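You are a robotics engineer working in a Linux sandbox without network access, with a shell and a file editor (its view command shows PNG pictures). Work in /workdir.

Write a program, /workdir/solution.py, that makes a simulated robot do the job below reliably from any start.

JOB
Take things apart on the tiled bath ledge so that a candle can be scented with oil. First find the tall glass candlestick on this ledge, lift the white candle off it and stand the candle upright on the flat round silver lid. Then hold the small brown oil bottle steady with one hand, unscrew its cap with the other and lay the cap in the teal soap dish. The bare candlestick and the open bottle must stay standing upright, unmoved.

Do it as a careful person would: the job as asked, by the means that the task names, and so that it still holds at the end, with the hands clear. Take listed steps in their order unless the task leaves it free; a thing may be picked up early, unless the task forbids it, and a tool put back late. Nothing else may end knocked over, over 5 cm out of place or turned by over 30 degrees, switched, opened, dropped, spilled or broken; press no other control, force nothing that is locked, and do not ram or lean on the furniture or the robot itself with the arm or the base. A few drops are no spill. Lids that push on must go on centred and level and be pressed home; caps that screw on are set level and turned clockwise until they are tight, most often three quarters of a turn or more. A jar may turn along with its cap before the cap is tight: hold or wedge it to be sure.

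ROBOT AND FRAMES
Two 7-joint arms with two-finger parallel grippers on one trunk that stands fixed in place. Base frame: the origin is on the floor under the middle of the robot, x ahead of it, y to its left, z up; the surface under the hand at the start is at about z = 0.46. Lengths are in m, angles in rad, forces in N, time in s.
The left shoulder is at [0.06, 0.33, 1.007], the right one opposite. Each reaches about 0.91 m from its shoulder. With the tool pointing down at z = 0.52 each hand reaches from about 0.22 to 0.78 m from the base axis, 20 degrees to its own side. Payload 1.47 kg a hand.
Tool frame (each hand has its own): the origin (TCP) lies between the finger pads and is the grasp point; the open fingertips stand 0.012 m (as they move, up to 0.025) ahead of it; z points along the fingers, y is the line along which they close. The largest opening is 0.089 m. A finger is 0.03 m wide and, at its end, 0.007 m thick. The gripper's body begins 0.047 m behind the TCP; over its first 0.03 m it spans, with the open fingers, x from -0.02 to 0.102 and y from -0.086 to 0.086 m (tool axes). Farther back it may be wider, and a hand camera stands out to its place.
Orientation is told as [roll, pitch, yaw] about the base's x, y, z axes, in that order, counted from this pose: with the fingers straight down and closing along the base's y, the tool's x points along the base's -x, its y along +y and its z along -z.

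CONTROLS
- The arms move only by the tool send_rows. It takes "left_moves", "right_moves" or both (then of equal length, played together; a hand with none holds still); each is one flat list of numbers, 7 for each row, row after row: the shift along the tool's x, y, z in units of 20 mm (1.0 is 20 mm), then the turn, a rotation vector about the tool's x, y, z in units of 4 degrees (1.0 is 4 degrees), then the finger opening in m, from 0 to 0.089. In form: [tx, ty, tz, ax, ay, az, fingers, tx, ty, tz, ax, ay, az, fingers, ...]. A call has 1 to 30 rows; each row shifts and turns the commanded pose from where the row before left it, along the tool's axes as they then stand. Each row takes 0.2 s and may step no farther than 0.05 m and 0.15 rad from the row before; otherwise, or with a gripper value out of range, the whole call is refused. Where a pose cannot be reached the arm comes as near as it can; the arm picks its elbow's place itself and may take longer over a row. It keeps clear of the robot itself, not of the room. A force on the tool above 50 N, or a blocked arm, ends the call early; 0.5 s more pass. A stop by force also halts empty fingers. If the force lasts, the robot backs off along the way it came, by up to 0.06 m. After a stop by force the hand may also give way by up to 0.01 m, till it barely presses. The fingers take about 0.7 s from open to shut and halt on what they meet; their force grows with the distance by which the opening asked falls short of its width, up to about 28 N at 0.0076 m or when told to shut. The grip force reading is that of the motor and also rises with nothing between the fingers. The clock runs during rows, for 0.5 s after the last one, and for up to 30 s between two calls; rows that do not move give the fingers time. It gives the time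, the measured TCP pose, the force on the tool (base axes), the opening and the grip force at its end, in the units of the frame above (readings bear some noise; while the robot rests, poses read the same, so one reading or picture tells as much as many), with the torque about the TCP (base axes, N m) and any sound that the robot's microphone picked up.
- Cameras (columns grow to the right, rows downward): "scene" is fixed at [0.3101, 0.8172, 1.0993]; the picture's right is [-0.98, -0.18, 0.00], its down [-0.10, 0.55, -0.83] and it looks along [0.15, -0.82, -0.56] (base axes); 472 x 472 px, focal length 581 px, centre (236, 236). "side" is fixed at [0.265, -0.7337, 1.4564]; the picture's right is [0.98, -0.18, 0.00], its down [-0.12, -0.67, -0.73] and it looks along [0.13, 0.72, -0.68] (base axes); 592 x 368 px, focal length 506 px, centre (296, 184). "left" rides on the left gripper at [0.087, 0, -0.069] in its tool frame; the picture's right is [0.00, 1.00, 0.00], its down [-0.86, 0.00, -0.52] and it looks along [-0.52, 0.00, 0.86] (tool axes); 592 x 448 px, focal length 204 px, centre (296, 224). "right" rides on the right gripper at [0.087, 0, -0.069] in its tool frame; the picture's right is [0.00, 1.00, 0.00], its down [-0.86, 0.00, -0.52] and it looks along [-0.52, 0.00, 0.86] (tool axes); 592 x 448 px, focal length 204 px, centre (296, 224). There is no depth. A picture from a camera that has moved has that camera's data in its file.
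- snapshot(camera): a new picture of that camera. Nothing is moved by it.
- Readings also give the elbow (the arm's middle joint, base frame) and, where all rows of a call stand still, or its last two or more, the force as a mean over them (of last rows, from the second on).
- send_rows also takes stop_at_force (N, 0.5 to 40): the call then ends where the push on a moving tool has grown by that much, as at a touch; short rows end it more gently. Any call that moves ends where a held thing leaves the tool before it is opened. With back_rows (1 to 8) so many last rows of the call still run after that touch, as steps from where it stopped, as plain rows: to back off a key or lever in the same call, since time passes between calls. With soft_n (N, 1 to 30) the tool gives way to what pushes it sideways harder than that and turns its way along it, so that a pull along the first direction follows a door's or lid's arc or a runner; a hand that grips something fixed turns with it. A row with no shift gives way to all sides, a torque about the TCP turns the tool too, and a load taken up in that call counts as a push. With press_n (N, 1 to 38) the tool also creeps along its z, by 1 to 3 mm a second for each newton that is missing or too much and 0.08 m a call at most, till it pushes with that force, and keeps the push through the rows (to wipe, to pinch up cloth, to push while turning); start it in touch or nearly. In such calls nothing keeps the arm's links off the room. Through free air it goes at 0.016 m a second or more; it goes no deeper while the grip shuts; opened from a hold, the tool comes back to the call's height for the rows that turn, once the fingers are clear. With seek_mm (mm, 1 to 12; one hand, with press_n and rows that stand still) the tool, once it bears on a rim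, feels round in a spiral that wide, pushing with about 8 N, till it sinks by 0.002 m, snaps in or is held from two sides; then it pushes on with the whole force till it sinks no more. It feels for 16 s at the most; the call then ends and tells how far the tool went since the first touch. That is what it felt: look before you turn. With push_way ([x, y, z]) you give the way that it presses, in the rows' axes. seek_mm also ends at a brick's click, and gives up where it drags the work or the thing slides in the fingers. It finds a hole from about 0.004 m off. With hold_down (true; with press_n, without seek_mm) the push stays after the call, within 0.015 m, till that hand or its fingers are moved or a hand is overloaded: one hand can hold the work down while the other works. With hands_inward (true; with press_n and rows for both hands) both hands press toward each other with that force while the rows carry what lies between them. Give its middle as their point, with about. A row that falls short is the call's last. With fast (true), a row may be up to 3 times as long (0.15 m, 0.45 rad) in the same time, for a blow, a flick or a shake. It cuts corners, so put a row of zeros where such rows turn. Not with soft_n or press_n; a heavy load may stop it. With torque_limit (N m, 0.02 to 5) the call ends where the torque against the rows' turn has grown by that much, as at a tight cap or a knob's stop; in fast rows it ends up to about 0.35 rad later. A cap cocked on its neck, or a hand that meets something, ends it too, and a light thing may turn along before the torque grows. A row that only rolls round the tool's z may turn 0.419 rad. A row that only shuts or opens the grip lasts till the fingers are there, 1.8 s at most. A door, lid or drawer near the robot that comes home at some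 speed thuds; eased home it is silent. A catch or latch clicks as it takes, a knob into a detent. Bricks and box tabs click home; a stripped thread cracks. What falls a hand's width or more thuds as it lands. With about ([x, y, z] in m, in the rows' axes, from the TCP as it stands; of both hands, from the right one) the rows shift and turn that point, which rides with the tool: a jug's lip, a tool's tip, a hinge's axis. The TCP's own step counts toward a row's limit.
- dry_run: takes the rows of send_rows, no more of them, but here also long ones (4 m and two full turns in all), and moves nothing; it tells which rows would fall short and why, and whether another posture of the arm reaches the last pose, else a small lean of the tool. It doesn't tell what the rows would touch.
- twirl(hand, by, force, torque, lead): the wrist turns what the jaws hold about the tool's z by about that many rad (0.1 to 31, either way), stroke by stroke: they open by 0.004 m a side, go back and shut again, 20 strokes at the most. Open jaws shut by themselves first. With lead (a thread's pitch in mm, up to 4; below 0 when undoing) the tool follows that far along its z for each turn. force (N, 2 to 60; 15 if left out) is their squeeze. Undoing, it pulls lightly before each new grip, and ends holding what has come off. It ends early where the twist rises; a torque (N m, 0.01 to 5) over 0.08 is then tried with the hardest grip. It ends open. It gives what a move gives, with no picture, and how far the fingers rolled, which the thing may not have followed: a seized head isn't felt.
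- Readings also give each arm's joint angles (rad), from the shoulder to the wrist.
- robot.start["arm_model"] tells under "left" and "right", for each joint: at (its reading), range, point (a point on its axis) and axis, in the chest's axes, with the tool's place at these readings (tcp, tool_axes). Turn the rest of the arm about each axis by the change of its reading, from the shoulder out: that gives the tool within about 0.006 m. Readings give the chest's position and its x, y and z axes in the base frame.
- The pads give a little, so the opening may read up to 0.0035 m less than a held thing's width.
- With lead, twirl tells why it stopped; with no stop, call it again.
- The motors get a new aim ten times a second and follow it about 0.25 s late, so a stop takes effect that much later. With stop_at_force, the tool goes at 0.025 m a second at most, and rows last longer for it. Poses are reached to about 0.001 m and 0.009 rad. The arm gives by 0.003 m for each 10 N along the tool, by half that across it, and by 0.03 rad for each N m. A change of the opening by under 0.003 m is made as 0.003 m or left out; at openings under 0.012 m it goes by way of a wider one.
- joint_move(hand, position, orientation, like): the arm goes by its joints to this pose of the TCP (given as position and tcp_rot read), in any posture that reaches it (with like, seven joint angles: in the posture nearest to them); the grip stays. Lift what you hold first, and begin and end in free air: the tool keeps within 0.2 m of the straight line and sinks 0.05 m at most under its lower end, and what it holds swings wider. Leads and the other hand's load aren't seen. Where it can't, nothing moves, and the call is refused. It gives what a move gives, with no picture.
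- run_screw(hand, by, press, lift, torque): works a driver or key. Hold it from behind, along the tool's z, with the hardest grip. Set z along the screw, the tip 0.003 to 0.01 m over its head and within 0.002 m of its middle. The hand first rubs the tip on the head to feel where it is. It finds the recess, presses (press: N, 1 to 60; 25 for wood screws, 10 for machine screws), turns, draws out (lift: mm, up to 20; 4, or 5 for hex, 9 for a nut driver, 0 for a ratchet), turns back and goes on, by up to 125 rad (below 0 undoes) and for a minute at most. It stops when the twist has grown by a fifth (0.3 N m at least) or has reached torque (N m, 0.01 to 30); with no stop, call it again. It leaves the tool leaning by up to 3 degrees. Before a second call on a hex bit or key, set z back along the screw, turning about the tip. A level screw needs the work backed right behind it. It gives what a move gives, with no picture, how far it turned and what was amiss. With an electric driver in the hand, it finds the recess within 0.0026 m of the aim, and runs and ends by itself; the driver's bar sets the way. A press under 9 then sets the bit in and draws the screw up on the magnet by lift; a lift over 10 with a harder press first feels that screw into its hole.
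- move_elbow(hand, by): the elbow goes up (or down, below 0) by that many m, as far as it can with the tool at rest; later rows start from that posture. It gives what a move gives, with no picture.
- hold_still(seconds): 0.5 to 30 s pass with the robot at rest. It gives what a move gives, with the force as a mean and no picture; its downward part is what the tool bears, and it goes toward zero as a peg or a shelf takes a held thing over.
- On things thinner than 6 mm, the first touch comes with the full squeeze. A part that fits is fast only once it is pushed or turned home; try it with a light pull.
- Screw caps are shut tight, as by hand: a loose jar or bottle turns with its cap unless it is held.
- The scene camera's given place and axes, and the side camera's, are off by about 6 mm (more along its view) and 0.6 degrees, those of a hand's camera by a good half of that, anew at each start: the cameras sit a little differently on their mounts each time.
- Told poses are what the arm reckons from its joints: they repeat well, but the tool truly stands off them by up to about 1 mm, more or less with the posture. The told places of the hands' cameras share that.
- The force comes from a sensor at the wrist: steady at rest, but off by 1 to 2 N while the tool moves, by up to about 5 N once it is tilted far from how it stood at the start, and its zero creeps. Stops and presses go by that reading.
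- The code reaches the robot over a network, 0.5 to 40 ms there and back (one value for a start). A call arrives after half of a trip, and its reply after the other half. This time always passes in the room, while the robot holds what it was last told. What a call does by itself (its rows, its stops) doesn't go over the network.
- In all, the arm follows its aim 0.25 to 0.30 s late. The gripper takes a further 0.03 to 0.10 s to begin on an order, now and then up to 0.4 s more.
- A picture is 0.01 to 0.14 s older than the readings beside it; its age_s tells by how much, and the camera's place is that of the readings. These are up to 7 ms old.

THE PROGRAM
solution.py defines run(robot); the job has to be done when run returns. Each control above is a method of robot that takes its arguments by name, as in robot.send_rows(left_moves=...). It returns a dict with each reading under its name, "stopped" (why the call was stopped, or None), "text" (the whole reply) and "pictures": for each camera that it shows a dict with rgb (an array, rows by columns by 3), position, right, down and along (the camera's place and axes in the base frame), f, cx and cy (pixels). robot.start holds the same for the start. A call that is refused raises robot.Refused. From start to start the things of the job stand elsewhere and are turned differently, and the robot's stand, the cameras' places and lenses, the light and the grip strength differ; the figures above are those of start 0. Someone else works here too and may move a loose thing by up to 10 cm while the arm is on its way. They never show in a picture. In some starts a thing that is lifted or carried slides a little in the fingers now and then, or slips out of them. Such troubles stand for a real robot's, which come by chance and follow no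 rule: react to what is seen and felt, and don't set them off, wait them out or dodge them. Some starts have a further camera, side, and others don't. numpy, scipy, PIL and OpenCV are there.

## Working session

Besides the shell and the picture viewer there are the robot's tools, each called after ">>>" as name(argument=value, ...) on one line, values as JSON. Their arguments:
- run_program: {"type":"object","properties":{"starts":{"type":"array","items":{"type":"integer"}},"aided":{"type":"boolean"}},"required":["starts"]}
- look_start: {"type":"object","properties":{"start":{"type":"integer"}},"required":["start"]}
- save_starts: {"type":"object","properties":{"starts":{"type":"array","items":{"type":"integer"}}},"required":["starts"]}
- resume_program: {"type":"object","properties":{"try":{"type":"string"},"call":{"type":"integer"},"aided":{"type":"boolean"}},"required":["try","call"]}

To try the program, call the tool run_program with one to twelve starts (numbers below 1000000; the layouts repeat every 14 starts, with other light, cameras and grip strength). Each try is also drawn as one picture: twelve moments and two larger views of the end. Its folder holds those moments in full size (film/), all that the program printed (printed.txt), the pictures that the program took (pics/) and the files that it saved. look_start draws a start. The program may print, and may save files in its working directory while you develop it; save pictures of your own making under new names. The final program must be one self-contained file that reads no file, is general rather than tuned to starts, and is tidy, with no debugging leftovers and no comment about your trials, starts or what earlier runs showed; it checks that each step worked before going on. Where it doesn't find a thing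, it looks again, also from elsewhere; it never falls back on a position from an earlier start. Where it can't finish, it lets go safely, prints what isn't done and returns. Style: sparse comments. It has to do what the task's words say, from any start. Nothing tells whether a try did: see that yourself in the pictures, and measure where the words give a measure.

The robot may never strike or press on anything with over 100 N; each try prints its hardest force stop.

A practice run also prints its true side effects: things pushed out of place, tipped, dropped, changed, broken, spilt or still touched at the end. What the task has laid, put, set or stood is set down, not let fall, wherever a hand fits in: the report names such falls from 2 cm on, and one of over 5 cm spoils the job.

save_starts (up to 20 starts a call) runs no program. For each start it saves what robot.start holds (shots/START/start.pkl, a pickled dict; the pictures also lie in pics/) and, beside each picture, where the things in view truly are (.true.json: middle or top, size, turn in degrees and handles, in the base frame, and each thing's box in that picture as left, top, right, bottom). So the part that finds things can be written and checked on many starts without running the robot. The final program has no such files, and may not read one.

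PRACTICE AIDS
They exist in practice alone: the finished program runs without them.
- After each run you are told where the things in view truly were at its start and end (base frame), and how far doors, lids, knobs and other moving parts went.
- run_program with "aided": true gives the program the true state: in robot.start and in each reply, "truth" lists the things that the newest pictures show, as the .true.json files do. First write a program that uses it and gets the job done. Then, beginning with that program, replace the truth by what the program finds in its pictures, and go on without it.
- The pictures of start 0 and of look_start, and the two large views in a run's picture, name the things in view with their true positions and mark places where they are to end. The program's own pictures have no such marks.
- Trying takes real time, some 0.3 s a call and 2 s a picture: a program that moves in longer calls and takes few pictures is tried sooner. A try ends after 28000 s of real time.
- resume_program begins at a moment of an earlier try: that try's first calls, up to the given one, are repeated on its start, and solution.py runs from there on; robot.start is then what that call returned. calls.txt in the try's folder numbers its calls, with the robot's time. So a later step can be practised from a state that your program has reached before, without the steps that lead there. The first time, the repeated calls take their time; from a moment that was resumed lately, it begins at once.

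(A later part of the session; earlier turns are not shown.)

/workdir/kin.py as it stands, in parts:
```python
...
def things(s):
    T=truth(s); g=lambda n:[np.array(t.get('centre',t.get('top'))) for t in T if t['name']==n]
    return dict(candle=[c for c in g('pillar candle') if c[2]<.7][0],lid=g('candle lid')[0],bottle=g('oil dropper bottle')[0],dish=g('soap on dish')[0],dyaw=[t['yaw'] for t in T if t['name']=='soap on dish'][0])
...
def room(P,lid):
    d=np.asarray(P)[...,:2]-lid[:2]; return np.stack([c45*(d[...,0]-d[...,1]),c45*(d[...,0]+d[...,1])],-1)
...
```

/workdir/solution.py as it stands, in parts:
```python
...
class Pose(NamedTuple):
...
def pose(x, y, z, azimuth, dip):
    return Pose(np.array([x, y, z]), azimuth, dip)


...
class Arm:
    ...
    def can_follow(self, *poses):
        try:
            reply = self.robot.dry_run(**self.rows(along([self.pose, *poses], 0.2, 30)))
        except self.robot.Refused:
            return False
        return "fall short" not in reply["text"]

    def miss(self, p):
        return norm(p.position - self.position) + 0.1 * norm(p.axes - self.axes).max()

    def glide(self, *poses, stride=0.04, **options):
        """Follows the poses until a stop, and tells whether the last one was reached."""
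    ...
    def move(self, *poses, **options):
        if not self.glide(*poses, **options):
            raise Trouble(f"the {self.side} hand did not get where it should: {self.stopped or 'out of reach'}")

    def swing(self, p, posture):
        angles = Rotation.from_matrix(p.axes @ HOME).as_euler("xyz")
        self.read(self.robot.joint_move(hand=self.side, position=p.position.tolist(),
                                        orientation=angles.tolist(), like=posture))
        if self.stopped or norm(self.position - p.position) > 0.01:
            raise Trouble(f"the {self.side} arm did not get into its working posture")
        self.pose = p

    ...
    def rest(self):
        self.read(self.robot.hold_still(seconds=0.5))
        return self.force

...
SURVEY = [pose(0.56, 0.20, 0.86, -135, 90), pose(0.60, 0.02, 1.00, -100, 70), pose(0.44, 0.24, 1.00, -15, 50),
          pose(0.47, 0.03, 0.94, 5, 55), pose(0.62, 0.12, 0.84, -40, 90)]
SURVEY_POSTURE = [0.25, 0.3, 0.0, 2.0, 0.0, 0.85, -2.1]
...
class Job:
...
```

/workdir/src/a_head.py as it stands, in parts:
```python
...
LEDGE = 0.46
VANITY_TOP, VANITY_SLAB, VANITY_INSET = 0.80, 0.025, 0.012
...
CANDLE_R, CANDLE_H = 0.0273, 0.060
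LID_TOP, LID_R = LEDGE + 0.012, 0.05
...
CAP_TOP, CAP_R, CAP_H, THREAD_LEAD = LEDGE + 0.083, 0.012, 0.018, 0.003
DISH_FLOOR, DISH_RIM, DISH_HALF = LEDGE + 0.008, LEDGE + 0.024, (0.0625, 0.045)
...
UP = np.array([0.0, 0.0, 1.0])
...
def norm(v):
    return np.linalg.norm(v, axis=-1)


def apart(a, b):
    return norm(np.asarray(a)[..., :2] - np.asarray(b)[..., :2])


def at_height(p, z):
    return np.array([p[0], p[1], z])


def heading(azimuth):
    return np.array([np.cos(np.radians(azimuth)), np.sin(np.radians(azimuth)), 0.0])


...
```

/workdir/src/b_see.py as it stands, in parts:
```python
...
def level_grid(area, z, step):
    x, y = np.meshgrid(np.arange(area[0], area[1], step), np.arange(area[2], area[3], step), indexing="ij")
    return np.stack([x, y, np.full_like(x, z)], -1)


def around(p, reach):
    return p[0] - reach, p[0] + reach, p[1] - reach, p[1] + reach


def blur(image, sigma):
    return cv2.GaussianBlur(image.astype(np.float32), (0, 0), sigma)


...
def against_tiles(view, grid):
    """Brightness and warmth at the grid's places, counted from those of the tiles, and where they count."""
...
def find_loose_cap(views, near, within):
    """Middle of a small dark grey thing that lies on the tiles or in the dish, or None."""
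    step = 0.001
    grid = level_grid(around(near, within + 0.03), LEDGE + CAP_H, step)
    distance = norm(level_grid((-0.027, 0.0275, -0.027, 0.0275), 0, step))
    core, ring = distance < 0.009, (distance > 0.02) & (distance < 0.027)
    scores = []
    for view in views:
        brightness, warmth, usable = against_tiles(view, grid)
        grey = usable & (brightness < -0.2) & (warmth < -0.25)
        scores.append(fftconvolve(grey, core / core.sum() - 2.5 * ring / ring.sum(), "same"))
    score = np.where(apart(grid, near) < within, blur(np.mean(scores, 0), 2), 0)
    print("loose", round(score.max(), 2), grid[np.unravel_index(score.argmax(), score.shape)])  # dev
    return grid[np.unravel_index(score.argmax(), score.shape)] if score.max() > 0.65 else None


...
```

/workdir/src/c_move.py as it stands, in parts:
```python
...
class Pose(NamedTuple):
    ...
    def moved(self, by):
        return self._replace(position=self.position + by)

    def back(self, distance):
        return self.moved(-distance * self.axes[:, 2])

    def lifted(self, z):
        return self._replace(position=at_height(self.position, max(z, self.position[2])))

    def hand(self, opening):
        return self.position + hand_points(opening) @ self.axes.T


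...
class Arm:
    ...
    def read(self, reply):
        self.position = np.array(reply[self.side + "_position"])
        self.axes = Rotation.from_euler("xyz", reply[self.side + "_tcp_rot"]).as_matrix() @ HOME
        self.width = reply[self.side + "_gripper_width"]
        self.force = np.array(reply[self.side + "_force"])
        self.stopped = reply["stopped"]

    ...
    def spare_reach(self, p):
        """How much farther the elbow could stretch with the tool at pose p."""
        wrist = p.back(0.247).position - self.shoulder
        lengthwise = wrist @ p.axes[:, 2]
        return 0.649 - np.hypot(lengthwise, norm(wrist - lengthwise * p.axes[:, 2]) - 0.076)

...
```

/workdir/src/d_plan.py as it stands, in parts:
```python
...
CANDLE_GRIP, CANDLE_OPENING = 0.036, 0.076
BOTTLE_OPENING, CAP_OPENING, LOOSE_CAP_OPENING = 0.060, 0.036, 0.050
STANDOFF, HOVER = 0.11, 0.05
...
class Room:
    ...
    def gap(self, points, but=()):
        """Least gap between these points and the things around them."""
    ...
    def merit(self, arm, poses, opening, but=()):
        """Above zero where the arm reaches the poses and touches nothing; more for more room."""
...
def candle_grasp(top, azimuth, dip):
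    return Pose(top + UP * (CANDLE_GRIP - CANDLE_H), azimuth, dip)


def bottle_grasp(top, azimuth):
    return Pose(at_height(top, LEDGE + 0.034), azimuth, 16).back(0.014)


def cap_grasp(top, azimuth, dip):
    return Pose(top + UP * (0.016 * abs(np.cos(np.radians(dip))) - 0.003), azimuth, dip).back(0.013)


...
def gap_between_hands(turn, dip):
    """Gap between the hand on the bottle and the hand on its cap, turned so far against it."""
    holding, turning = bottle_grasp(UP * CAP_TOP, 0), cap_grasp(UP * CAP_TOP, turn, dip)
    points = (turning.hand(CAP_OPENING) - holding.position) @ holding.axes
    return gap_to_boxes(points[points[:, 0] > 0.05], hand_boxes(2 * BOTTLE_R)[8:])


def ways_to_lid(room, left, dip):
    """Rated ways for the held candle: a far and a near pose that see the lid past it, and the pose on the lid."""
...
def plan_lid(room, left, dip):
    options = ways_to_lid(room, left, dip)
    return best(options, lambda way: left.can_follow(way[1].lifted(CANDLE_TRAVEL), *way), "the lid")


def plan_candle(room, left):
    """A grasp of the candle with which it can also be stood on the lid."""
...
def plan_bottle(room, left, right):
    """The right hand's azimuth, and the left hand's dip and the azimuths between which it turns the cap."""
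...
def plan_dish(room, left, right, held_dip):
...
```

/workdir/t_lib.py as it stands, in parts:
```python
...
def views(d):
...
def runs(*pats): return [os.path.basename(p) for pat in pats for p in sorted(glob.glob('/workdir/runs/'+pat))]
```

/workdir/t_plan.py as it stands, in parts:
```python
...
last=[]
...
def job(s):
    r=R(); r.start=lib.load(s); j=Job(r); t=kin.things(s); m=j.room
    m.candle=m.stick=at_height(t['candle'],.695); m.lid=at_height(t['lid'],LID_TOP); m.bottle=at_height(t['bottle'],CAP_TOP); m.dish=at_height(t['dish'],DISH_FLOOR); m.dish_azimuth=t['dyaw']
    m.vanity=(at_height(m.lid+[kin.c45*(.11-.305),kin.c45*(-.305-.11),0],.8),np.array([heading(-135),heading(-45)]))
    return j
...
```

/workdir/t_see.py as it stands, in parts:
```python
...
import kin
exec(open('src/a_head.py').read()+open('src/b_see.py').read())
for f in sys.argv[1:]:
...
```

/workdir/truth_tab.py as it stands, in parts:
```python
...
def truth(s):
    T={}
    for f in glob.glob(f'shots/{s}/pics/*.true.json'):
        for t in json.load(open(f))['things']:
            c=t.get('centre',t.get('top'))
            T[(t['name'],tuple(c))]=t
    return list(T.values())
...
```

View /workdir/o.png

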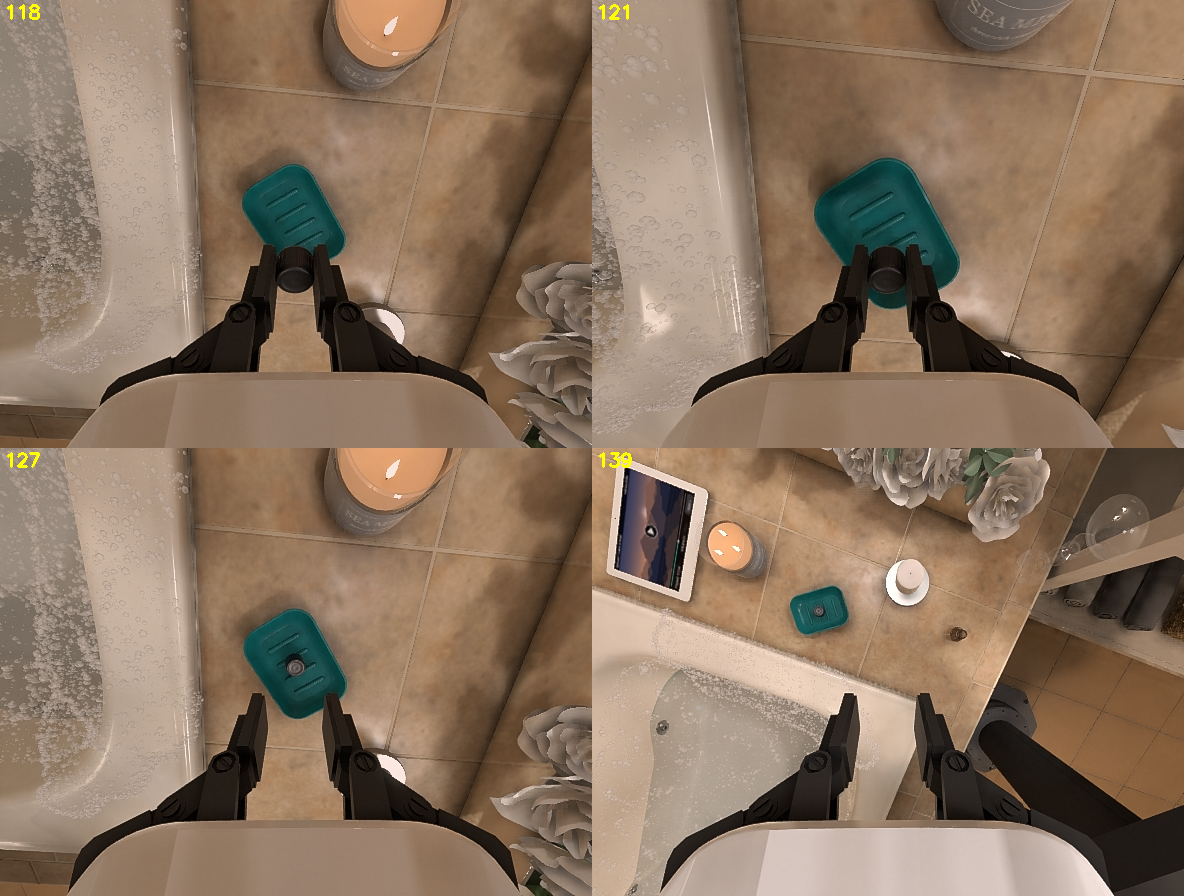

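```bash
cd /workdir && cat t8.py t_lib.py t_plan.py; cat truth_tab.py; ls runs | wc -l; ls runs/*/log.pkl | wc -l
```

```text
from t_lib import *
import builtins,re
out=[]
def print(*a): out.append(a)
for d in runs('013*','015*'):
    V=views(d); fin=re.findall(r'loose \S+ \[(.*)\]',open(f'runs/{d}/dbg.txt').read())[-1]; c=np.array(fin.split(),float)
    if d=='015_start4207': c=np.array([.599,.24,.478])
    out.clear()
    find_loose_cap([V[-4][1]],c,.06); find_loose_cap([v[1] for v in V[-3:]],c,.06);  find_loose_cap([v[1] for v in V[-3:]],c,.3); find_loose_cap([v[1] for v in V[:5:2]],c,.3)
    if d=='015_start5608':
        W={i:v for i,v,r,o in V}; c2=np.array([.636,.268,.478]); find_loose_cap([W[182],W[185],W[188]],c2,.3); find_loose_cap([W[192]],c2,.015)
    builtins.print(d,[(float(a[1]),np.round((a[2]-c)[:2]*1e3).astype(int).tolist()) for a in out])
import glob,time,pickle,os
from show import log
exec(''.join(open(f).read() for f in sorted(glob.glob('/workdir/src/*.py'))))
np.set_printoptions(precision=4,suppress=True,linewidth=200)
def truth_of(o,name,zmax=.76):
    for t in o.get('truth') or []:
        c=np.array(t.get('centre',t.get('top',[0,0,9])))
        if t['name']==name and c[2]<zmax: return c
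def views(d):
    "list of (index, View, reading, snapshot reply)"
    L=log(d); out=[]; last=None
    for i,(n,k,o) in enumerate(L):
        if 'left_position' in o: last=o
        if n=='snapshot' and k['camera']=='left': out.append((i,View(o['pictures']['left'],last['left_gripper_width'],np.zeros(6)),last,o))
    f=f'/workdir/runs/{d}/mount.npy'
    if not os.path.exists(f): np.save(f,calibrate([v[1] for v in out[:5]]))
    m=np.load(f)
    for v in out: v[1].remount(m)
    return out
def runs(*pats): return [os.path.basename(p) for pat in pats for p in sorted(glob.glob('/workdir/runs/'+pat))]
import glob,time,kin,lib
exec(''.join(open(f).read() for f in sorted(glob.glob('src/*.py'))))
import builtins
last=[]
def print(*a): last[:]=a
class R:
    Refused=ValueError
    def dry_run(s,**k): return {'text':''}
def job(s):
    r=R(); r.start=lib.load(s); j=Job(r); t=kin.things(s); m=j.room
    m.candle=m.stick=at_height(t['candle'],.695); m.lid=at_height(t['lid'],LID_TOP); m.bottle=at_height(t['bottle'],CAP_TOP); m.dish=at_height(t['dish'],DISH_FLOOR); m.dish_azimuth=t['dyaw']
    m.vanity=(at_height(m.lid+[kin.c45*(.11-.305),kin.c45*(-.305-.11),0],.8),np.array([heading(-135),heading(-45)]))
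    return j
if __name__=='__main__':
  for s in range(14):
    j=job(s); m=j.room; t0=time.time(); p=plan_candle(m,j.left); a=(last[2],p.azimuth,p.dip); t1=time.time()
    q=plan_lid(m,j.left,p.dip)[2]; b=(last[2],q.azimuth)
    m.candle=m.lid+UP*CANDLE_H; r=plan_bottle(m,j.left,j.right); c=(last[2],)+r; t2=time.time()
    rp=bottle_grasp(m.bottle,r[0]).back(.06); j.right.position,j.right.axes=rp.position,rp.axes; j.left.pose=cap_grasp(m.bottle,r[3],r[1]); j.left.opening=CAP_OPENING
    q=plan_dish(m,j.left,j.right,r[1]); d=(last[2],q.azimuth,q.dip)
    builtins.print(s,*[[float(x) for x in v] for v in (a,b,c,d)],'t %.1f %.1f %.1f'%(t1-t0,t2-t1,time.time()-t2))
import json,glob,pickle,sys,numpy as np
def truth(s):
    T={}
    for f in glob.glob(f'shots/{s}/pics/*.true.json'):
        for t in json.load(open(f))['things']:
            c=t.get('centre',t.get('top'))
            T[(t['name'],tuple(c))]=t
    return list(T.values())
if __name__=='__main__':
  for s in map(int,sys.argv[1:]):
    st=pickle.load(open(f'shots/{s}/start.pkl','rb'))
    print('==',s,list(st['pictures']),st['left_position'],st['left_tcp_rot'],st['right_position'],st['right_tcp_rot'],st['chest position'], st['pictures']['scene']['position'],st['pictures']['scene']['rgb'].shape,st['pictures']['left']['rgb'].shape,st['pictures']['left']['f'])
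    for t in sorted(truth(s),key=lambda t:t['name']):
        if t['name'] in('pillar candle','candle lid','oil dropper bottle','tall glass candlestick','soap dish','lid'):
            print('   ',t['name'],t['centre'],t['size'],t['yaw'],t['foot_top_z'])
    print('    others',sorted(set(t['name'] for t in truth(s))))
68
68
```

```bash
cd /workdir && cat > t9.py <<'E'
from t_lib import *
import builtins,re
def print(*a): pass
def score(views, near, within, bmax, wmax):
    step = 0.001
    grid = level_grid(around(near, within + 0.03), LEDGE + CAP_H, step)
    distance = norm(level_grid((-0.027, 0.0275, -0.027, 0.0275), 0, step))
    core, ring = distance < 0.009, (distance > 0.02) & (distance < 0.027)
    scores = []
    for view in views:
        brightness, warmth, usable = against_tiles(view, grid)
        grey = usable & (brightness < bmax) & (warmth < wmax)
        scores.append(fftconvolve(grey, core / core.sum() - 2.5 * ring / ring.sum(), "same"))
    s = np.where(apart(grid, near) < within, blur(np.mean(scores, 0), 2), 0)
    return s[apart(grid,near)<.012].max(), s[apart(grid,near)>.03].max()
R={}
for d in runs('013*','017*'):
    V=views(d); fin=re.findall(r'loose \S+ \[(.*)\]',open(f'runs/{d}/dbg.txt').read())[-1]; c=np.array(fin.split(),float)
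    close=[v for v in V if v[2]['left_position'][2]<.65][-1][1]; far=[v[1] for v in V[-3:]]; sv=[v[1] for v in V[:5:2]]
    for p in [(-.2,-.25),(-.1,-.25),(0,-.25),(.1,-.25),(0,-.2),(9,-.25)]:
        a=score([close],c,.06,*p); b=score(far,c,.06,*p); e=score(far,c,.3,*p); f=score(sv,c,.3,*p)
        R.setdefault(p,[]).append([a[0],b[0],e[0],a[1],b[1],e[1],max(f)])
for p,v in R.items():
    v=np.array(v); builtins.print(p,'true min',v[:,:3].min(0).round(2),'false max',v[:,3:].max(0).round(2))
E
python3 t9.py
```

```text
(-0.2, -0.25) true min [0.57 0.93 0.93] false max [0.36 0.45 0.65 0.58]
(-0.1, -0.25) true min [0.79 0.93 0.93] false max [0.4  0.51 0.57 0.59]
(0, -0.25) true min [0.91 0.93 0.93] false max [0.37 0.52 0.54 0.59]
(0.1, -0.25) true min [0.94 0.93 0.93] false max [0.4  0.5  0.55 0.59]
(0, -0.2) true min [0.91 0.93 0.93] false max [0.58 0.55 0.57 0.61]
(9, -0.25) true min [0.94 0.93 0.93] false max [0.58 0.2  0.47 0.54]
```

```bash
cd /workdir && cat kin.py | head -120; cat lib.py | head -30
```

```text
from lib import *
from truth_tab import truth
def aim(az,dip):
    az,dip=np.radians([az,dip])
    z=np.array([np.cos(az)*np.cos(dip),np.sin(az)*np.cos(dip),-np.sin(dip)])
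    x=np.array([np.cos(az)*np.sin(dip),np.sin(az)*np.sin(dip),np.cos(dip)])
    return np.stack([x,np.cross(z,x),z],1)
def rod(a,t):
    K=np.array([[0,-a[2],a[1]],[a[2],0,-a[0]],[-a[1],a[0],0]])
    return np.eye(3)+np.sin(t)*K+(1-np.cos(t))*K@K
class Arm:
    def __init__(s,st,h):
        m=st['arm_model'][h]; c=np.array(st['chest position'])
        s.q0=np.array(m['at']); s.ax=np.array(m['axis']); s.ax/=np.linalg.norm(s.ax,axis=1)[:,None]
        s.pt=np.array(m['point'])+c; s.tcp=np.array(m['tcp'])+c; s.R=np.array(m['tool_axes']).T; s.lim=np.array(m['range'])
    def fk(s,q):
        R=np.eye(3);t=np.zeros(3);A=[];P=[]
        for i in range(7):
            A.append(R@s.ax[i]);P.append(R@s.pt[i]+t)
            Ri=rod(s.ax[i],q[i]-s.q0[i]); t=t+R@(s.pt[i]-Ri@s.pt[i]); R=R@Ri
        return R@s.tcp+t,R@s.R,np.array(A),np.array(P)
    def ik(s,p,R,q,n=60):
        q=np.array(q,float)
        for _ in range(n):
            p1,R1,A,P=s.fk(q)
            e=np.r_[p-p1,.3*Rot.from_matrix(R@R1.T).as_rotvec()]
            if np.linalg.norm(e)<2e-4: return q
            J=np.vstack([np.cross(A,p1-P).T,.3*A.T])
            dq=J.T@np.linalg.solve(J@J.T+2e-4*np.eye(6),e)
            q=np.clip(q+dq*min(1,.4/np.abs(dq).max()),s.lim[:,0]+.03,s.lim[:,1]-.03)
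        return None
def reach(sh,p,R):
    d=p-.247*R[:,2]-sh; a=d@R[:,2]; return np.hypot(a,np.sqrt(max(d@d-a*a,0))-.076)
def things(s):
    T=truth(s); g=lambda n:[np.array(t.get('centre',t.get('top'))) for t in T if t['name']==n]
    return dict(candle=[c for c in g('pillar candle') if c[2]<.7][0],lid=g('candle lid')[0],bottle=g('oil dropper bottle')[0],dish=g('soap on dish')[0],dyaw=[t['yaw'] for t in T if t['name']=='soap on dish'][0])
c45=np.sqrt(.5)
def room(P,lid):
    d=np.asarray(P)[...,:2]-lid[:2]; return np.stack([c45*(d[...,0]-d[...,1]),c45*(d[...,0]+d[...,1])],-1)
def vanity(P,lid):
    r=room(P,lid); d=np.stack([.106-r[...,0],r[...,1]+.305,P[...,2]-.8],-1)
    return np.linalg.norm(np.maximum(d,0),axis=-1)+np.minimum(d.max(-1),0)
def box(x0,x1,y0,y1,z0,z1,st=.01):
    g=lambda a,b:np.linspace(a,b,max(2,int(np.ceil((b-a)/st))+1))
    return np.stack(np.meshgrid(g(x0,x1),g(y0,y1),g(z0,z1)),-1).reshape(-1,3)
def hand(w):
    tip=np.interp(w,[0,.034,.07,.089],[.025,.025,.019,.012]); k=np.interp(w,[0,.034,.07,.089],[.055,.069,.082,.087]); kz=np.interp(w,[0,.034,.07,.089],[-.044,-.048,-.06,-.07])
    f=np.vstack([box(-.016,.016,w/2,w/2+.015,tip-.055,tip),box(-.008,.008,w/2+.01,k,kz-.01,kz+.012),box(-.008,.008,w/2+.01,(k+w/2+.02)/2,kz,kz+.025)])
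    return np.vstack([f,f*[1,-1,1],box(-.022,.03,-.052,.052,-.09,-.047),box(-.035,.037,-.048,.048,-.155,-.09),box(-.056,-.033,-.018,.018,-.12,-.083),box(.076,.108,-.014,.014,-.102,-.066),box(.03,.08,-.008,.008,-.125,-.085),box(-.04,.04,-.04,.053,-.29,-.155,.02)])
import numpy as np, cv2, pickle, json, glob
from scipy.spatial.transform import Rotation as Rot
def load(s): return pickle.load(open(f'/workdir/shots/{s}/start.pkl','rb'))
def proj(p,X):
    d=np.asarray(X,float)-np.array(p['position'])
    z=d@np.array(p['along'])
    return np.stack([p['cx']+p['f']*(d@np.array(p['right']))/z,p['cy']+p['f']*(d@np.array(p['down']))/z],-1),z
def ray(p,u,v):
    return np.array(p['along'])+(u-p['cx'])/p['f']*np.array(p['right'])+(v-p['cy'])/p['f']*np.array(p['down'])
def onz(p,u,v,z):
    r=ray(p,u,v); o=np.array(p['position']); return o+r*(z-o[2])/r[2]
def ortho(p,z,x0,x1,y0,y1,res):
    xs=np.arange(x1,x0,-res); ys=np.arange(y1,y0,-res)
    X=np.stack(np.meshgrid(xs,ys,indexing='ij')+(np.full((len(xs),len(ys)),z),),-1)
    uv,d=proj(p,X); uv[d<=0]=-100
    return cv2.remap(p['rgb'],(uv[...,0]-.5).astype('f4'),(uv[...,1]-.5).astype('f4'),cv2.INTER_CUBIC)
def grid(im,x1,y1,res,step=.1):
    im=im.copy()
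    for x in np.arange(-1,2,step):
        r=int(round((x1-x)/res))
        if 0<=r<im.shape[0]: cv2.line(im,(0,r),(im.shape[1],r),(0,0,255),1); cv2.putText(im,f'{x:.1f}',(2,r-2),0,.4,(255,255,0))
    for y in np.arange(-1,2,step):
        c=int(round((y1-y)/res))
        if 0<=c<im.shape[1]: cv2.line(im,(c,0),(c,im.shape[0]),(0,0,255),1); cv2.putText(im,f'{y:.1f}',(c+2,12),0,.4,(255,255,0))
    return im
def save(n,im): cv2.imwrite(n,im[...,::-1])
R0=np.diag([-1.,1.,-1.])
def rotof(rpy): return Rot.from_euler('xyz',rpy).as_matrix()@R0
def rpyof(R): return Rot.from_matrix(R@R0).as_euler('xyz')
```

```bash
cd /workdir && python3 - <<'E'
p='src/b_see.py'; s=open(p).read()
s=s.replace("(brightness < -0.2) & (warmth < -0.25)","(brightness < 0.1) & (warmth < -0.25)").replace("if score.max() > 0.65 else None","if score.max() > 0.7 else None").replace("small dark grey thing","small grey thing")
open(p,'w').write(s)
E
python3 - <<'E'
import kin,numpy as np
from truth_tab import truth
np.set_printoptions(precision=3,suppress=True)
for s in range(14):
    t=kin.things(s); T=truth(s)
    jar=[np.array(x['centre']) for x in T if x['name']=='jar candle']
    print(s,'lid',t['lid'][:2],'stick',kin.room(t['candle'],t['lid']),'bottle',kin.room(t['bottle'],t['lid']),'dish',kin.room(t['dish'],t['lid']),round(t['dyaw']),'jar',[kin.room(j,t['lid']) for j in jar][:1])
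E
```

```text
0 lid [0.658 0.191] stick [ 0.058 -0.235] bottle [-0.07  -0.141] dish [-0.195 -0.126] -177 jar []
1 lid [0.693 0.156] stick [ 0.129 -0.255] bottle [-0.07  -0.141] dish [-0.125  0.166] -100 jar []
2 lid [0.693 0.156] stick [ 0.187 -0.25 ] bottle [-0.07  -0.141] dish [-0.156 -0.016] -146 jar []
3 lid [0.693 0.156] stick [ 0.011 -0.259] bottle [-0.07  -0.141] dish [-0.136  0.055] 152 jar []
4 lid [0.693 0.156] stick [ 0.197 -0.243] bottle [-0.07  -0.141] dish [-0.174 -0.061] 131 jar []
5 lid [0.693 0.156] stick [ 0.024 -0.129] bottle [-0.07  -0.141] dish [-0.202 -0.109] -133 jar []
6 lid [0.728 0.12 ] stick [ 0.198 -0.252] bottle [-0.07  -0.139] dish [-0.18   0.178] -1 jar []
7 lid [0.693 0.156] stick [ 0.091 -0.226] bottle [-0.07  -0.141] dish [-0.185  0.187] 138 jar []
8 lid [0.693 0.227] stick [ 0.196 -0.183] bottle [-0.07  -0.141] dish [-0.171 -0.059] 60 jar []
9 lid [0.728 0.191] stick [ 0.195 -0.182] bottle [-0.07  -0.139] dish [-0.186 -0.129] -27 jar []
10 lid [0.658 0.191] stick [ 0.054 -0.257] bottle [-0.071 -0.14 ] dish [-0.113  0.119] -48 jar []
11 lid [0.728 0.12 ] stick [ 0.001 -0.245] bottle [-0.07  -0.139] dish [-0.18   0.177] -46 jar []
12 lid [0.764 0.156] stick [ 0.16  -0.249] bottle [-0.07  -0.141] dish [-0.184 -0.048] -59 jar []
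13 lid [0.658 0.191] stick [ 0.04  -0.242] bottle [-0.071 -0.14 ] dish [-0.152 -0.04 ] 167 jar []
```

```bash
cd /workdir && nproc && cat > t_rand.py <<'E'
from t_plan import *
import t_plan,sys
from multiprocessing import Pool
c=kin.c45
def base(lid,r): return lid[:2]+np.array([c*(r[0]+r[1]),c*(r[1]-r[0])])
LIDS=[(.658,.191),(.693,.156),(.728,.12),(.693,.227),(.728,.191),(.764,.156)]
MORE=[(.622,.227),(.658,.262),(.764,.085),(.799,.12),(.658,.12),(.622,.156),(.693,.085),(.728,.262),(.764,.227)]
def one(k):
    g=np.random.default_rng(k); j=job(0); m=j.room
    L=LIDS if k<1000 else MORE
    lid=np.array(L[g.integers(len(L))]+(LID_TOP,))
    while 1:
        s=np.array([g.uniform(-.01,.21),g.uniform(-.265,-.11)]); d=np.array([g.uniform(-.21,-.1),g.uniform(-.15,.2)])
        if norm(s-[-.07,-.141])>.085 and norm(d-[-.07,-.141])>.1 and norm(d)>.13: break
    m.lid=lid; m.candle=m.stick=at_height(base(lid,s),.695); m.bottle=at_height(base(lid,[-.07,-.141]),CAP_TOP); m.dish=at_height(base(lid,d),DISH_FLOOR); m.dish_azimuth=g.uniform(0,180)
    m.vanity=(at_height(m.lid+[c*(.11-.305),c*(-.305-.11),0],.8),np.array([heading(-135),heading(-45)]))
    out=[]
    try:
        p=plan_candle(m,j.left); out.append(last[2]); q=plan_lid(m,j.left,p.dip)[2]; out.append(last[2])
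        m.candle=m.lid+UP*CANDLE_H; r=plan_bottle(m,j.left,j.right); out.append(last[2])
        rp=bottle_grasp(m.bottle,r[0]).back(.06); j.right.position,j.right.axes=rp.position,rp.axes; j.left.pose=cap_grasp(m.bottle,r[3],r[1]); j.left.opening=CAP_OPENING
        plan_dish(m,j.left,j.right,r[1]); out.append(last[2]); e=''
    except Trouble as t: e=str(t)
    return k,lid[:2],s,d,np.array(out,float),e
if __name__=='__main__':
    np.set_printoptions(precision=3,suppress=True)
    with Pool(4) as P: R=P.map(one,range(int(sys.argv[1]),int(sys.argv[2])))
    builtins.print(len(R),'failed',sum(bool(r[5]) for r in R))
    for r in R:
        if r[5] or r[4].min()<.008: builtins.print(*r)
E
time OMP_NUM_THREADS=1 python3 t_rand.py 0 160
```

```text
2
160 failed 6
7 [0.764 0.156] [ 0.187 -0.145] [-0.185 -0.045] [] found no clear way to the candle
63 [0.728 0.12 ] [ 0.208 -0.235] [-0.154 -0.08 ] [] found no clear way to the candle
79 [0.658 0.191] [ 0.018 -0.191] [-0.169 -0.114] [0.047 0.047] found no clear way to the bottle
92 [0.728 0.12 ] [ 0.007 -0.211] [-0.173 -0.137] [0.046 0.046 0.011] found no clear way to the dish
141 [0.728 0.12 ] [ 0.209 -0.265] [-0.19   0.039] [] found no clear way to the candle
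143 [0.764 0.156] [ 0.205 -0.187] [-0.138  0.098] [] found no clear way to the candle
real	3m24.223s
user	6m43.169s
sys	0m0.444s
```

```bash
cd /workdir && cat > t_dbg.py <<'E'
from t_rand import *
def mk(lid,s,d):
    j=job(0); m=j.room; lid=np.array(lid+[LID_TOP])
    m.lid=lid; m.candle=m.stick=at_height(base(lid,s),.695); m.bottle=at_height(base(lid,[-.07,-.141]),CAP_TOP); m.dish=at_height(base(lid,d),DISH_FLOOR); m.dish_azimuth=0
    m.vanity=(at_height(m.lid+[c*(.11-.305),c*(-.305-.11),0],.8),np.array([heading(-135),heading(-45)]))
    return j,m
P=builtins.print
if __name__=='__main__':
  for a in [([.764,.156],[.187,-.145],[-.185,-.045]),([.728,.12],[.208,-.235],[-.154,-.08]),([.728,.12],[.209,-.265],[-.19,.039]),([.764,.156],[.205,-.187],[-.138,.098]),([.764,.156],[.16,-.249],[-.184,-.048]),([.728,.12],[.198,-.252],[-.18,.178])]:
    j,m=mk(*a); P(a,m.candle)
    for dip in range(15,66,5):
        at_lid=max(o[0] for o in ways_to_lid(m,j.left,dip))
        rows=[]
        for az in range(-110,21,5):
            p=candle_grasp(m.candle,az,dip); way=[p.back(STANDOFF).lifted(VANITY_TOP), p.back(STANDOFF), p.back(0.05), p, p.moved(0.015 * UP)]
            rows.append((round(min(j.left.spare_reach(q) for q in way),3),az,round(m.gap(np.concatenate([q.hand(CANDLE_OPENING) for q in way]),("candle","stick")),3)))
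        lidsp=max(j.left.spare_reach(candle_grasp(m.lid+UP*CANDLE_H,az,dip)) for az in range(-70,31,5))
        P('  dip',dip,'lid',round(at_lid,3),round(lidsp,3),[float(x) for x in max(rows)])
E
python3 t_dbg.py
```

```text
([0.764, 0.156], [0.187, -0.145], [-0.185, -0.045]) [ 0.79369848 -0.07875945  0.695     ]
  dip 15 lid 0.008 0.027 [0.003, -45.0, 0.088]
  dip 20 lid 0.021 0.027 [0.003, -10.0, 0.011]
  dip 25 lid 0.032 0.027 [0.003, -10.0, 0.016]
  dip 30 lid 0.038 0.027 [0.003, -45.0, 0.088]
  dip 35 lid 0.039 0.027 [0.003, -15.0, 0.016]
  dip 40 lid 0.039 0.027 [0.003, -25.0, 0.04]
  dip 45 lid 0.04 0.027 [0.001, -30.0, 0.051]
  dip 50 lid 0.041 0.027 [-0.004, -25.0, 0.041]
  dip 55 lid 0.041 0.026 [-0.011, -30.0, 0.053]
  dip 60 lid 0.041 0.023 [-0.021, -25.0, 0.052]
  dip 65 lid 0.039 0.017 [-0.033, -25.0, 0.058]
([0.728, 0.12], [0.208, -0.235], [-0.154, -0.08]) [ 0.70890812 -0.1932483   0.695     ]
  dip 15 lid 0.028 0.047 [0.009, -55.0, 0.008]
  dip 20 lid 0.036 0.047 [0.009, -20.0, -0.034]
  dip 25 lid 0.04 0.047 [0.009, -20.0, -0.034]
  dip 30 lid 0.042 0.047 [0.009, -55.0, 0.007]
  dip 35 lid 0.043 0.047 [0.008, -20.0, -0.033]
  dip 40 lid 0.045 0.047 [0.008, -30.0, -0.021]
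  dip 45 lid 0.045 0.047 [0.007, -40.0, -0.008]
  dip 50 lid 0.045 0.047 [0.002, -35.0, -0.015]
  dip 55 lid 0.045 0.047 [-0.005, -40.0, -0.008]
  dip 60 lid 0.046 0.044 [-0.015, -35.0, -0.012]
  dip 65 lid 0.045 0.039 [-0.027, -35.0, -0.012]
([0.728, 0.12], [0.209, -0.265], [-0.19, 0.039]) [ 0.68840202 -0.21516861  0.695     ]
  dip 15 lid 0.033 0.047 [0.01, -25.0, -0.049]
  dip 20 lid 0.039 0.047 [0.01, -20.0, -0.055]
  dip 25 lid 0.041 0.047 [0.01, -20.0, -0.054]
  dip 30 lid 0.042 0.047 [0.01, -25.0, -0.05]
  dip 35 lid 0.043 0.047 [0.01, -25.0, -0.049]
  dip 40 lid 0.044 0.047 [0.01, -30.0, -0.045]
  dip 45 lid 0.045 0.047 [0.008, -35.0, -0.041]
  dip 50 lid 0.045 0.047 [0.004, -40.0, -0.036]
  dip 55 lid 0.045 0.047 [-0.004, -35.0, -0.041]
  dip 60 lid 0.046 0.044 [-0.013, -40.0, -0.036]
  dip 65 lid 0.045 0.039 [-0.025, -40.0, -0.036]
([0.764, 0.156], [0.205, -0.187], [-0.138, 0.098]) [ 0.77672792 -0.12118586  0.695     ]
  dip 15 lid 0.037 0.027 [-0.004, -15.0, -0.004]
  dip 20 lid 0.038 0.027 [-0.004, -15.0, -0.003]
  dip 25 lid 0.038 0.027 [-0.004, -15.0, -0.001]
  dip 30 lid 0.039 0.027 [-0.004, -15.0, -0.006]
  dip 35 lid 0.039 0.027 [-0.004, -15.0, -0.009]
  dip 40 lid 0.039 0.027 [-0.004, -25.0, -0.003]
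  dip 45 lid 0.04 0.027 [-0.006, -30.0, 0.006]
  dip 50 lid 0.041 0.027 [-0.011, -25.0, -0.001]
  dip 55 lid 0.041 0.026 [-0.018, -30.0, 0.011]
  dip 60 lid 0.041 0.023 [-0.028, -30.0, 0.017]
  dip 65 lid 0.039 0.017 [-0.04, -30.0, 0.022]
([0.764, 0.156], [0.16, -0.249], [-0.184, -0.048]) [ 0.7010675  -0.13320667  0.695     ]
  dip 15 lid 0.008 0.027 [0.048, -20.0, -0.029]
  dip 20 lid 0.021 0.027 [0.048, -15.0, -0.031]
  dip 25 lid 0.032 0.027 [0.048, -15.0, -0.032]
  dip 30 lid 0.038 0.027 [0.048, -15.0, -0.032]
  dip 35 lid 0.039 0.027 [0.048, -20.0, -0.028]
  dip 40 lid 0.039 0.027 [0.048, -25.0, -0.025]
  dip 45 lid 0.04 0.027 [0.047, -35.0, -0.02]
  dip 50 lid 0.041 0.027 [0.042, -30.0, -0.022]
  dip 55 lid 0.041 0.026 [0.036, -35.0, -0.02]
  dip 60 lid 0.041 0.023 [0.026, -30.0, -0.022]
  dip 65 lid 0.039 0.017 [0.015, -35.0, -0.02]
([0.728, 0.12], [0.198, -0.252], [-0.18, 0.178]) [ 0.68981623 -0.19819805  0.695     ]
  dip 15 lid 0.042 0.047 [0.019, -20.0, -0.042]
  dip 20 lid 0.043 0.047 [0.019, -20.0, -0.042]
  dip 25 lid 0.044 0.047 [0.019, -20.0, -0.041]
  dip 30 lid 0.044 0.047 [0.019, -20.0, -0.04]
  dip 35 lid 0.045 0.047 [0.019, -25.0, -0.036]
  dip 40 lid 0.045 0.047 [0.019, -30.0, -0.032]
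  dip 45 lid 0.045 0.047 [0.017, -35.0, -0.028]
  dip 50 lid 0.045 0.047 [0.013, -35.0, -0.028]
  dip 55 lid 0.045 0.047 [0.006, -35.0, -0.028]
  dip 60 lid 0.046 0.044 [-0.004, -35.0, -0.027]
  dip 65 lid 0.045 0.039 [-0.016, -35.0, -0.027]
```

```bash
cd /workdir && cat > t_dbg2.py <<'E'
from t_dbg import *
j,m=mk([.658,.191],[.018,-.191],[-.169,-.114]); m.candle=m.lid+UP*CANDLE_H
left,right=j.left,j.right
P(m.bottle,m.stick,m.dish)
for az in range(-20,81,5):
    p=bottle_grasp(m.bottle,az); way=[p]+[p.back(.06).moved(h*UP) for h in np.arange(0,.2,.03)]
    pts=np.concatenate([q.hand(BOTTLE_OPENING) for q in way])
    P(az,round(min(right.spare_reach(q) for q in way),3),[round(m.gap(pts,but=[x for x in ('stick','candle','lid','bottle','dish') if x!=n]),3) for n in ('stick','dish','none')])
for dip in (90,100,110):
    P(dip,[(a,round(m.merit(left,[p,p.back(.05)],CAP_OPENING,('bottle',)),3)) for a in range(-70,131,10) for p in [cap_grasp(m.bottle,a,dip)]])
    P('   between',[(t,round(gap_between_hands(t,dip),3)) for t in range(-70,91,10)])
E
python3 t_dbg2.py | sed 's/np.float64//g'
```

```text
[0.50880047 0.14079542 0.543     ] [0.53567053 0.04321468 0.695     ] [0.45788878 0.22989087 0.468     ]
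-20 -0.018 [(0.027), (-0.005), (0.216)]
-15 -0.002 [(0.025), (0.001), (0.215)]
-10 0.013 [(0.021), (-0.001), (0.209)]
-5 0.028 [(0.019), (-0.001), (0.201)]
0 0.041 [(0.016), (-0.001), (0.194)]
5 0.052 [(0.014), (-0.001), (0.187)]
10 0.062 [(0.013), (-0.002), (0.181)]
15 0.07 [(0.012), (-0.004), (0.176)]
20 0.077 [(0.011), (-0.004), (0.17)]
25 0.082 [(0.01), (-0.004), (0.16)]
30 0.086 [(0.008), (-0.004), (0.15)]
35 0.088 [(0.004), (-0.003), (0.138)]
40 0.09 [(-0.004), (-0.001), (0.128)]
45 0.09 [(-0.013), (0.001), (0.119)]
50 0.09 [(-0.019), (0.004), (0.105)]
55 0.089 [(-0.022), (0.007), (0.075)]
60 0.087 [(-0.021), (0.009), (0.046)]
65 0.084 [(-0.021), (0.011), (0.018)]
70 0.08 [(-0.023), (-0.007), (-0.007)]
75 0.074 [(-0.027), (-0.027), (-0.027)]
80 0.067 [(-0.051), (-0.051), (-0.051)]
90 [(-70, (-0.014)), (-60, (-0.012)), (-50, (-0.011)), (-40, (0.011)), (-30, (0.014)), (-20, (-0.0)), (-10, (-0.001)), (0, (-0.004)), (10, (-0.004)), (20, (-0.004)), (30, (-0.004)), (40, (-0.002)), (50, (0.016)), (60, (0.02)), (70, (0.017)), (80, (0.011)), (90, (0.011)), (100, (0.013)), (110, (0.013)), (120, (0.011)), (130, (0.011))]
   between [(-70, (-0.003)), (-60, (-0.003)), (-50, (0.002)), (-40, (0.007)), (-30, (0.013)), (-20, (0.012)), (-10, (0.012)), (0, (0.013)), (10, (0.012)), (20, (0.012)), (30, (0.013)), (40, (0.007)), (50, (0.002)), (60, (-0.003)), (70, (-0.003)), (80, (-0.01)), (90, (-0.012))]
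100 [(-70, (-0.02)), (-60, (-0.012)), (-50, (-0.011)), (-40, (-0.005)), (-30, (-0.008)), (-20, (-0.008)), (-10, (-0.005)), (0, (-0.007)), (10, (-0.007)), (20, (-0.007)), (30, (-0.001)), (40, (0.02)), (50, (0.027)), (60, (0.035)), (70, (0.035)), (80, (0.034)), (90, (0.035)), (100, (0.037)), (110, (0.037)), (120, (0.035)), (130, (0.034))]
   between [(-70, (-0.001)), (-60, (0.004)), (-50, (0.012)), (-40, (0.02)), (-30, (0.027)), (-20, (0.027)), (-10, (0.028)), (0, (0.029)), (10, (0.028)), (20, (0.027)), (30, (0.027)), (40, (0.02)), (50, (0.012)), (60, (0.004)), (70, (-0.001)), (80, (-0.002)), (90, (-0.011))]
110 [(-70, (-0.021)), (-60, (-0.012)), (-50, (-0.011)), (-40, (-0.012)), (-30, (-0.012)), (-20, (-0.011)), (-10, (-0.007)), (0, (-0.007)), (10, (-0.007)), (20, (-0.003)), (30, (0.017)), (40, (0.029)), (50, (0.037)), (60, (0.041)), (70, (0.042)), (80, (0.043)), (90, (0.043)), (100, (0.044)), (110, (0.044)), (120, (0.043)), (130, (0.043))]
   between [(-70, (0.005)), (-60, (0.014)), (-50, (0.022)), (-40, (0.027)), (-30, (0.03)), (-20, (0.033)), (-10, (0.038)), (0, (0.043)), (10, (0.038)), (20, (0.033)), (30, (0.03)), (40, (0.027)), (50, (0.022)), (60, (0.014)), (70, (0.005)), (80, (-0.0)), (90, (-0.004))]
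```

```bash
cd /workdir && cp -r src src_v2 && cat src/*.py | grep -v '# dev$' > solution.py && cat >> solution.py <<'E'


def run(robot):
    job = Job(robot); left = job.left
    job.right.move(job.right.pose.lifted(1.0), pose(0.52, -0.40, 1.05, -180, 90))
    left.move(left.pose.lifted(0.9)); left.swing(SURVEY[0], SURVEY_POSTURE)
    for p in SURVEY[1:]: left.glide(p)
    for az, dip, d in ((-30, 35, -29), (-55, 30, -35)):
        out = []
        for want in (0.012, 0.009, 0.006, 0.004, 0.002, 0, -0.003):
            r = 0.6
            while left.spare_reach(Pose(at_height(left.shoulder + r * heading(d), 0.9), az, dip)) > want: r += 0.0005
            p = Pose(at_height(left.shoulder + r * heading(d), 0.9), az, dip)
            left.glide(p.back(0.06))
            ok = left.can_follow(p); got = left.glide(p, stride=0.015); left.rest()
            out.append((want, ok, got, round(float(left.miss(p)), 4), robot.hold_still(seconds=0.5)["left_joint angles"][3]))
        print(out)
E
```

```text
(no output)
```

>>> run_program(starts=[0], aided=true)

```text
start 0: the program ran to its end; ended at 88 s after 77 calls; force stops 0; side effects: none; picture: runs/018_start0/film.png
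truly, at the start (base frame, m): pillar candle middle [0.533, -0.016, 0.666], turned 20.0 degrees; candle lid middle [0.658, 0.191, 0.466], turned -45.0 degrees; oil dropper bottle middle [0.509, 0.141, 0.5], turned -45.0 degrees; soap on dish top [0.431, 0.24, 0.47], turned -177.0 degrees; tall glass candlestick middle [0.533, -0.016, 0.548], turned 20.0 degrees; silk rose middle [0.689, 0.012, 0.559], turned -45.0 degrees; leaf sprig middle [0.741, 0.048, 0.57], turned -45.0 degrees; silk rose middle [0.763, -0.038, 0.553], turned -45.0 degrees; lid middle [0.509, 0.141, 0.534], turned -45.0 degrees; silk rose middle [0.777, 0.074, 0.56], turned -45.0 degrees; lid middle [0.693, -0.41, 0.848], turned -125.0 degrees; clay mask jar middle [0.693, -0.41, 0.825], turned -125.0 degrees; soap dish middle [0.431, 0.24, 0.472], turned -177.0 degrees; hand towel middle [0.906, -0.273, 0.986], its own corners [[0.968, -0.194, 0.828], [0.818, -0.327, 0.831], [0.848, -0.354, 0.829], [0.99, -0.212, 0.836]], 9% lying open; silk rose middle [0.81, 0.133, 0.551], turned -45.0 degrees
truly, at the end (base frame, m): pillar candle middle [0.533, -0.016, 0.666], turned 20.0 degrees; candle lid middle [0.658, 0.191, 0.466], turned -45.0 degrees; oil dropper bottle middle [0.509, 0.141, 0.5], turned -45.0 degrees; soap on dish top [0.431, 0.24, 0.47], turned -177.0 degrees; tall glass candlestick middle [0.533, -0.016, 0.548], turned 20.0 degrees; hand towel middle [0.906, -0.273, 0.986], its own corners [[0.968, -0.194, 0.828], [0.818, -0.327, 0.831], [0.848, -0.354, 0.829], [0.99, -0.212, 0.836]], 9% lying open; lid middle [0.693, -0.41, 0.848], turned -125.0 degrees; clay mask jar middle [0.693, -0.41, 0.825], turned -125.0 degrees; stylus middle [0.576, -0.547, 0.805], turned -37.0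 degrees; makeup brush middle [0.675, -0.513, 0.816], turned -41.0 degrees; silk rose middle [0.763, -0.038, 0.553], turned -45.0 degrees; leaf sprig middle [0.741, 0.048, 0.57], turned -45.0 degrees; first table drawer middle [0.474, -0.45, 0.682], slid to 0.0 (shut 0.0, open 0.34); silk rose middle [0.689, 0.012, 0.559], turned -45.0 degrees; tablet middle [0.463, -0.704, 0.805], turned -137.0 degrees; silk rose middle [0.777, 0.074, 0.56], turned -45.0 degrees
truly, parts that move: first table drawer slides from 0 (shut) to 340 (open) mm: 0 at the start, 0 to 0 on the way, 0 at the end
[(0.012, True, True, 0.0022, 0.681), (0.009, True, True, 0.0012, 0.627), (0.006, True, True, 0.0012, 0.564), (0.004, True, True, 0.0008, 0.48), (0.002, True, True, 0.0016, 0.412), (0, True, True, 0.0029, 0.389), (-0.003, False, True, 0.0069, 0.41)]
[(0.012, True, True, 0.0025, 0.728), (0.009, True, True, 0.0022, 0.668), (0.006, True, True, 0.0008, 0.607), (0.004, True, True, 0.0014, 0.555), (0.002, True, True, 0.0014, 0.426), (0, True, True, 0.0015, 0.438), (-0.003, False, True, 0.0058, 0.382)]
```

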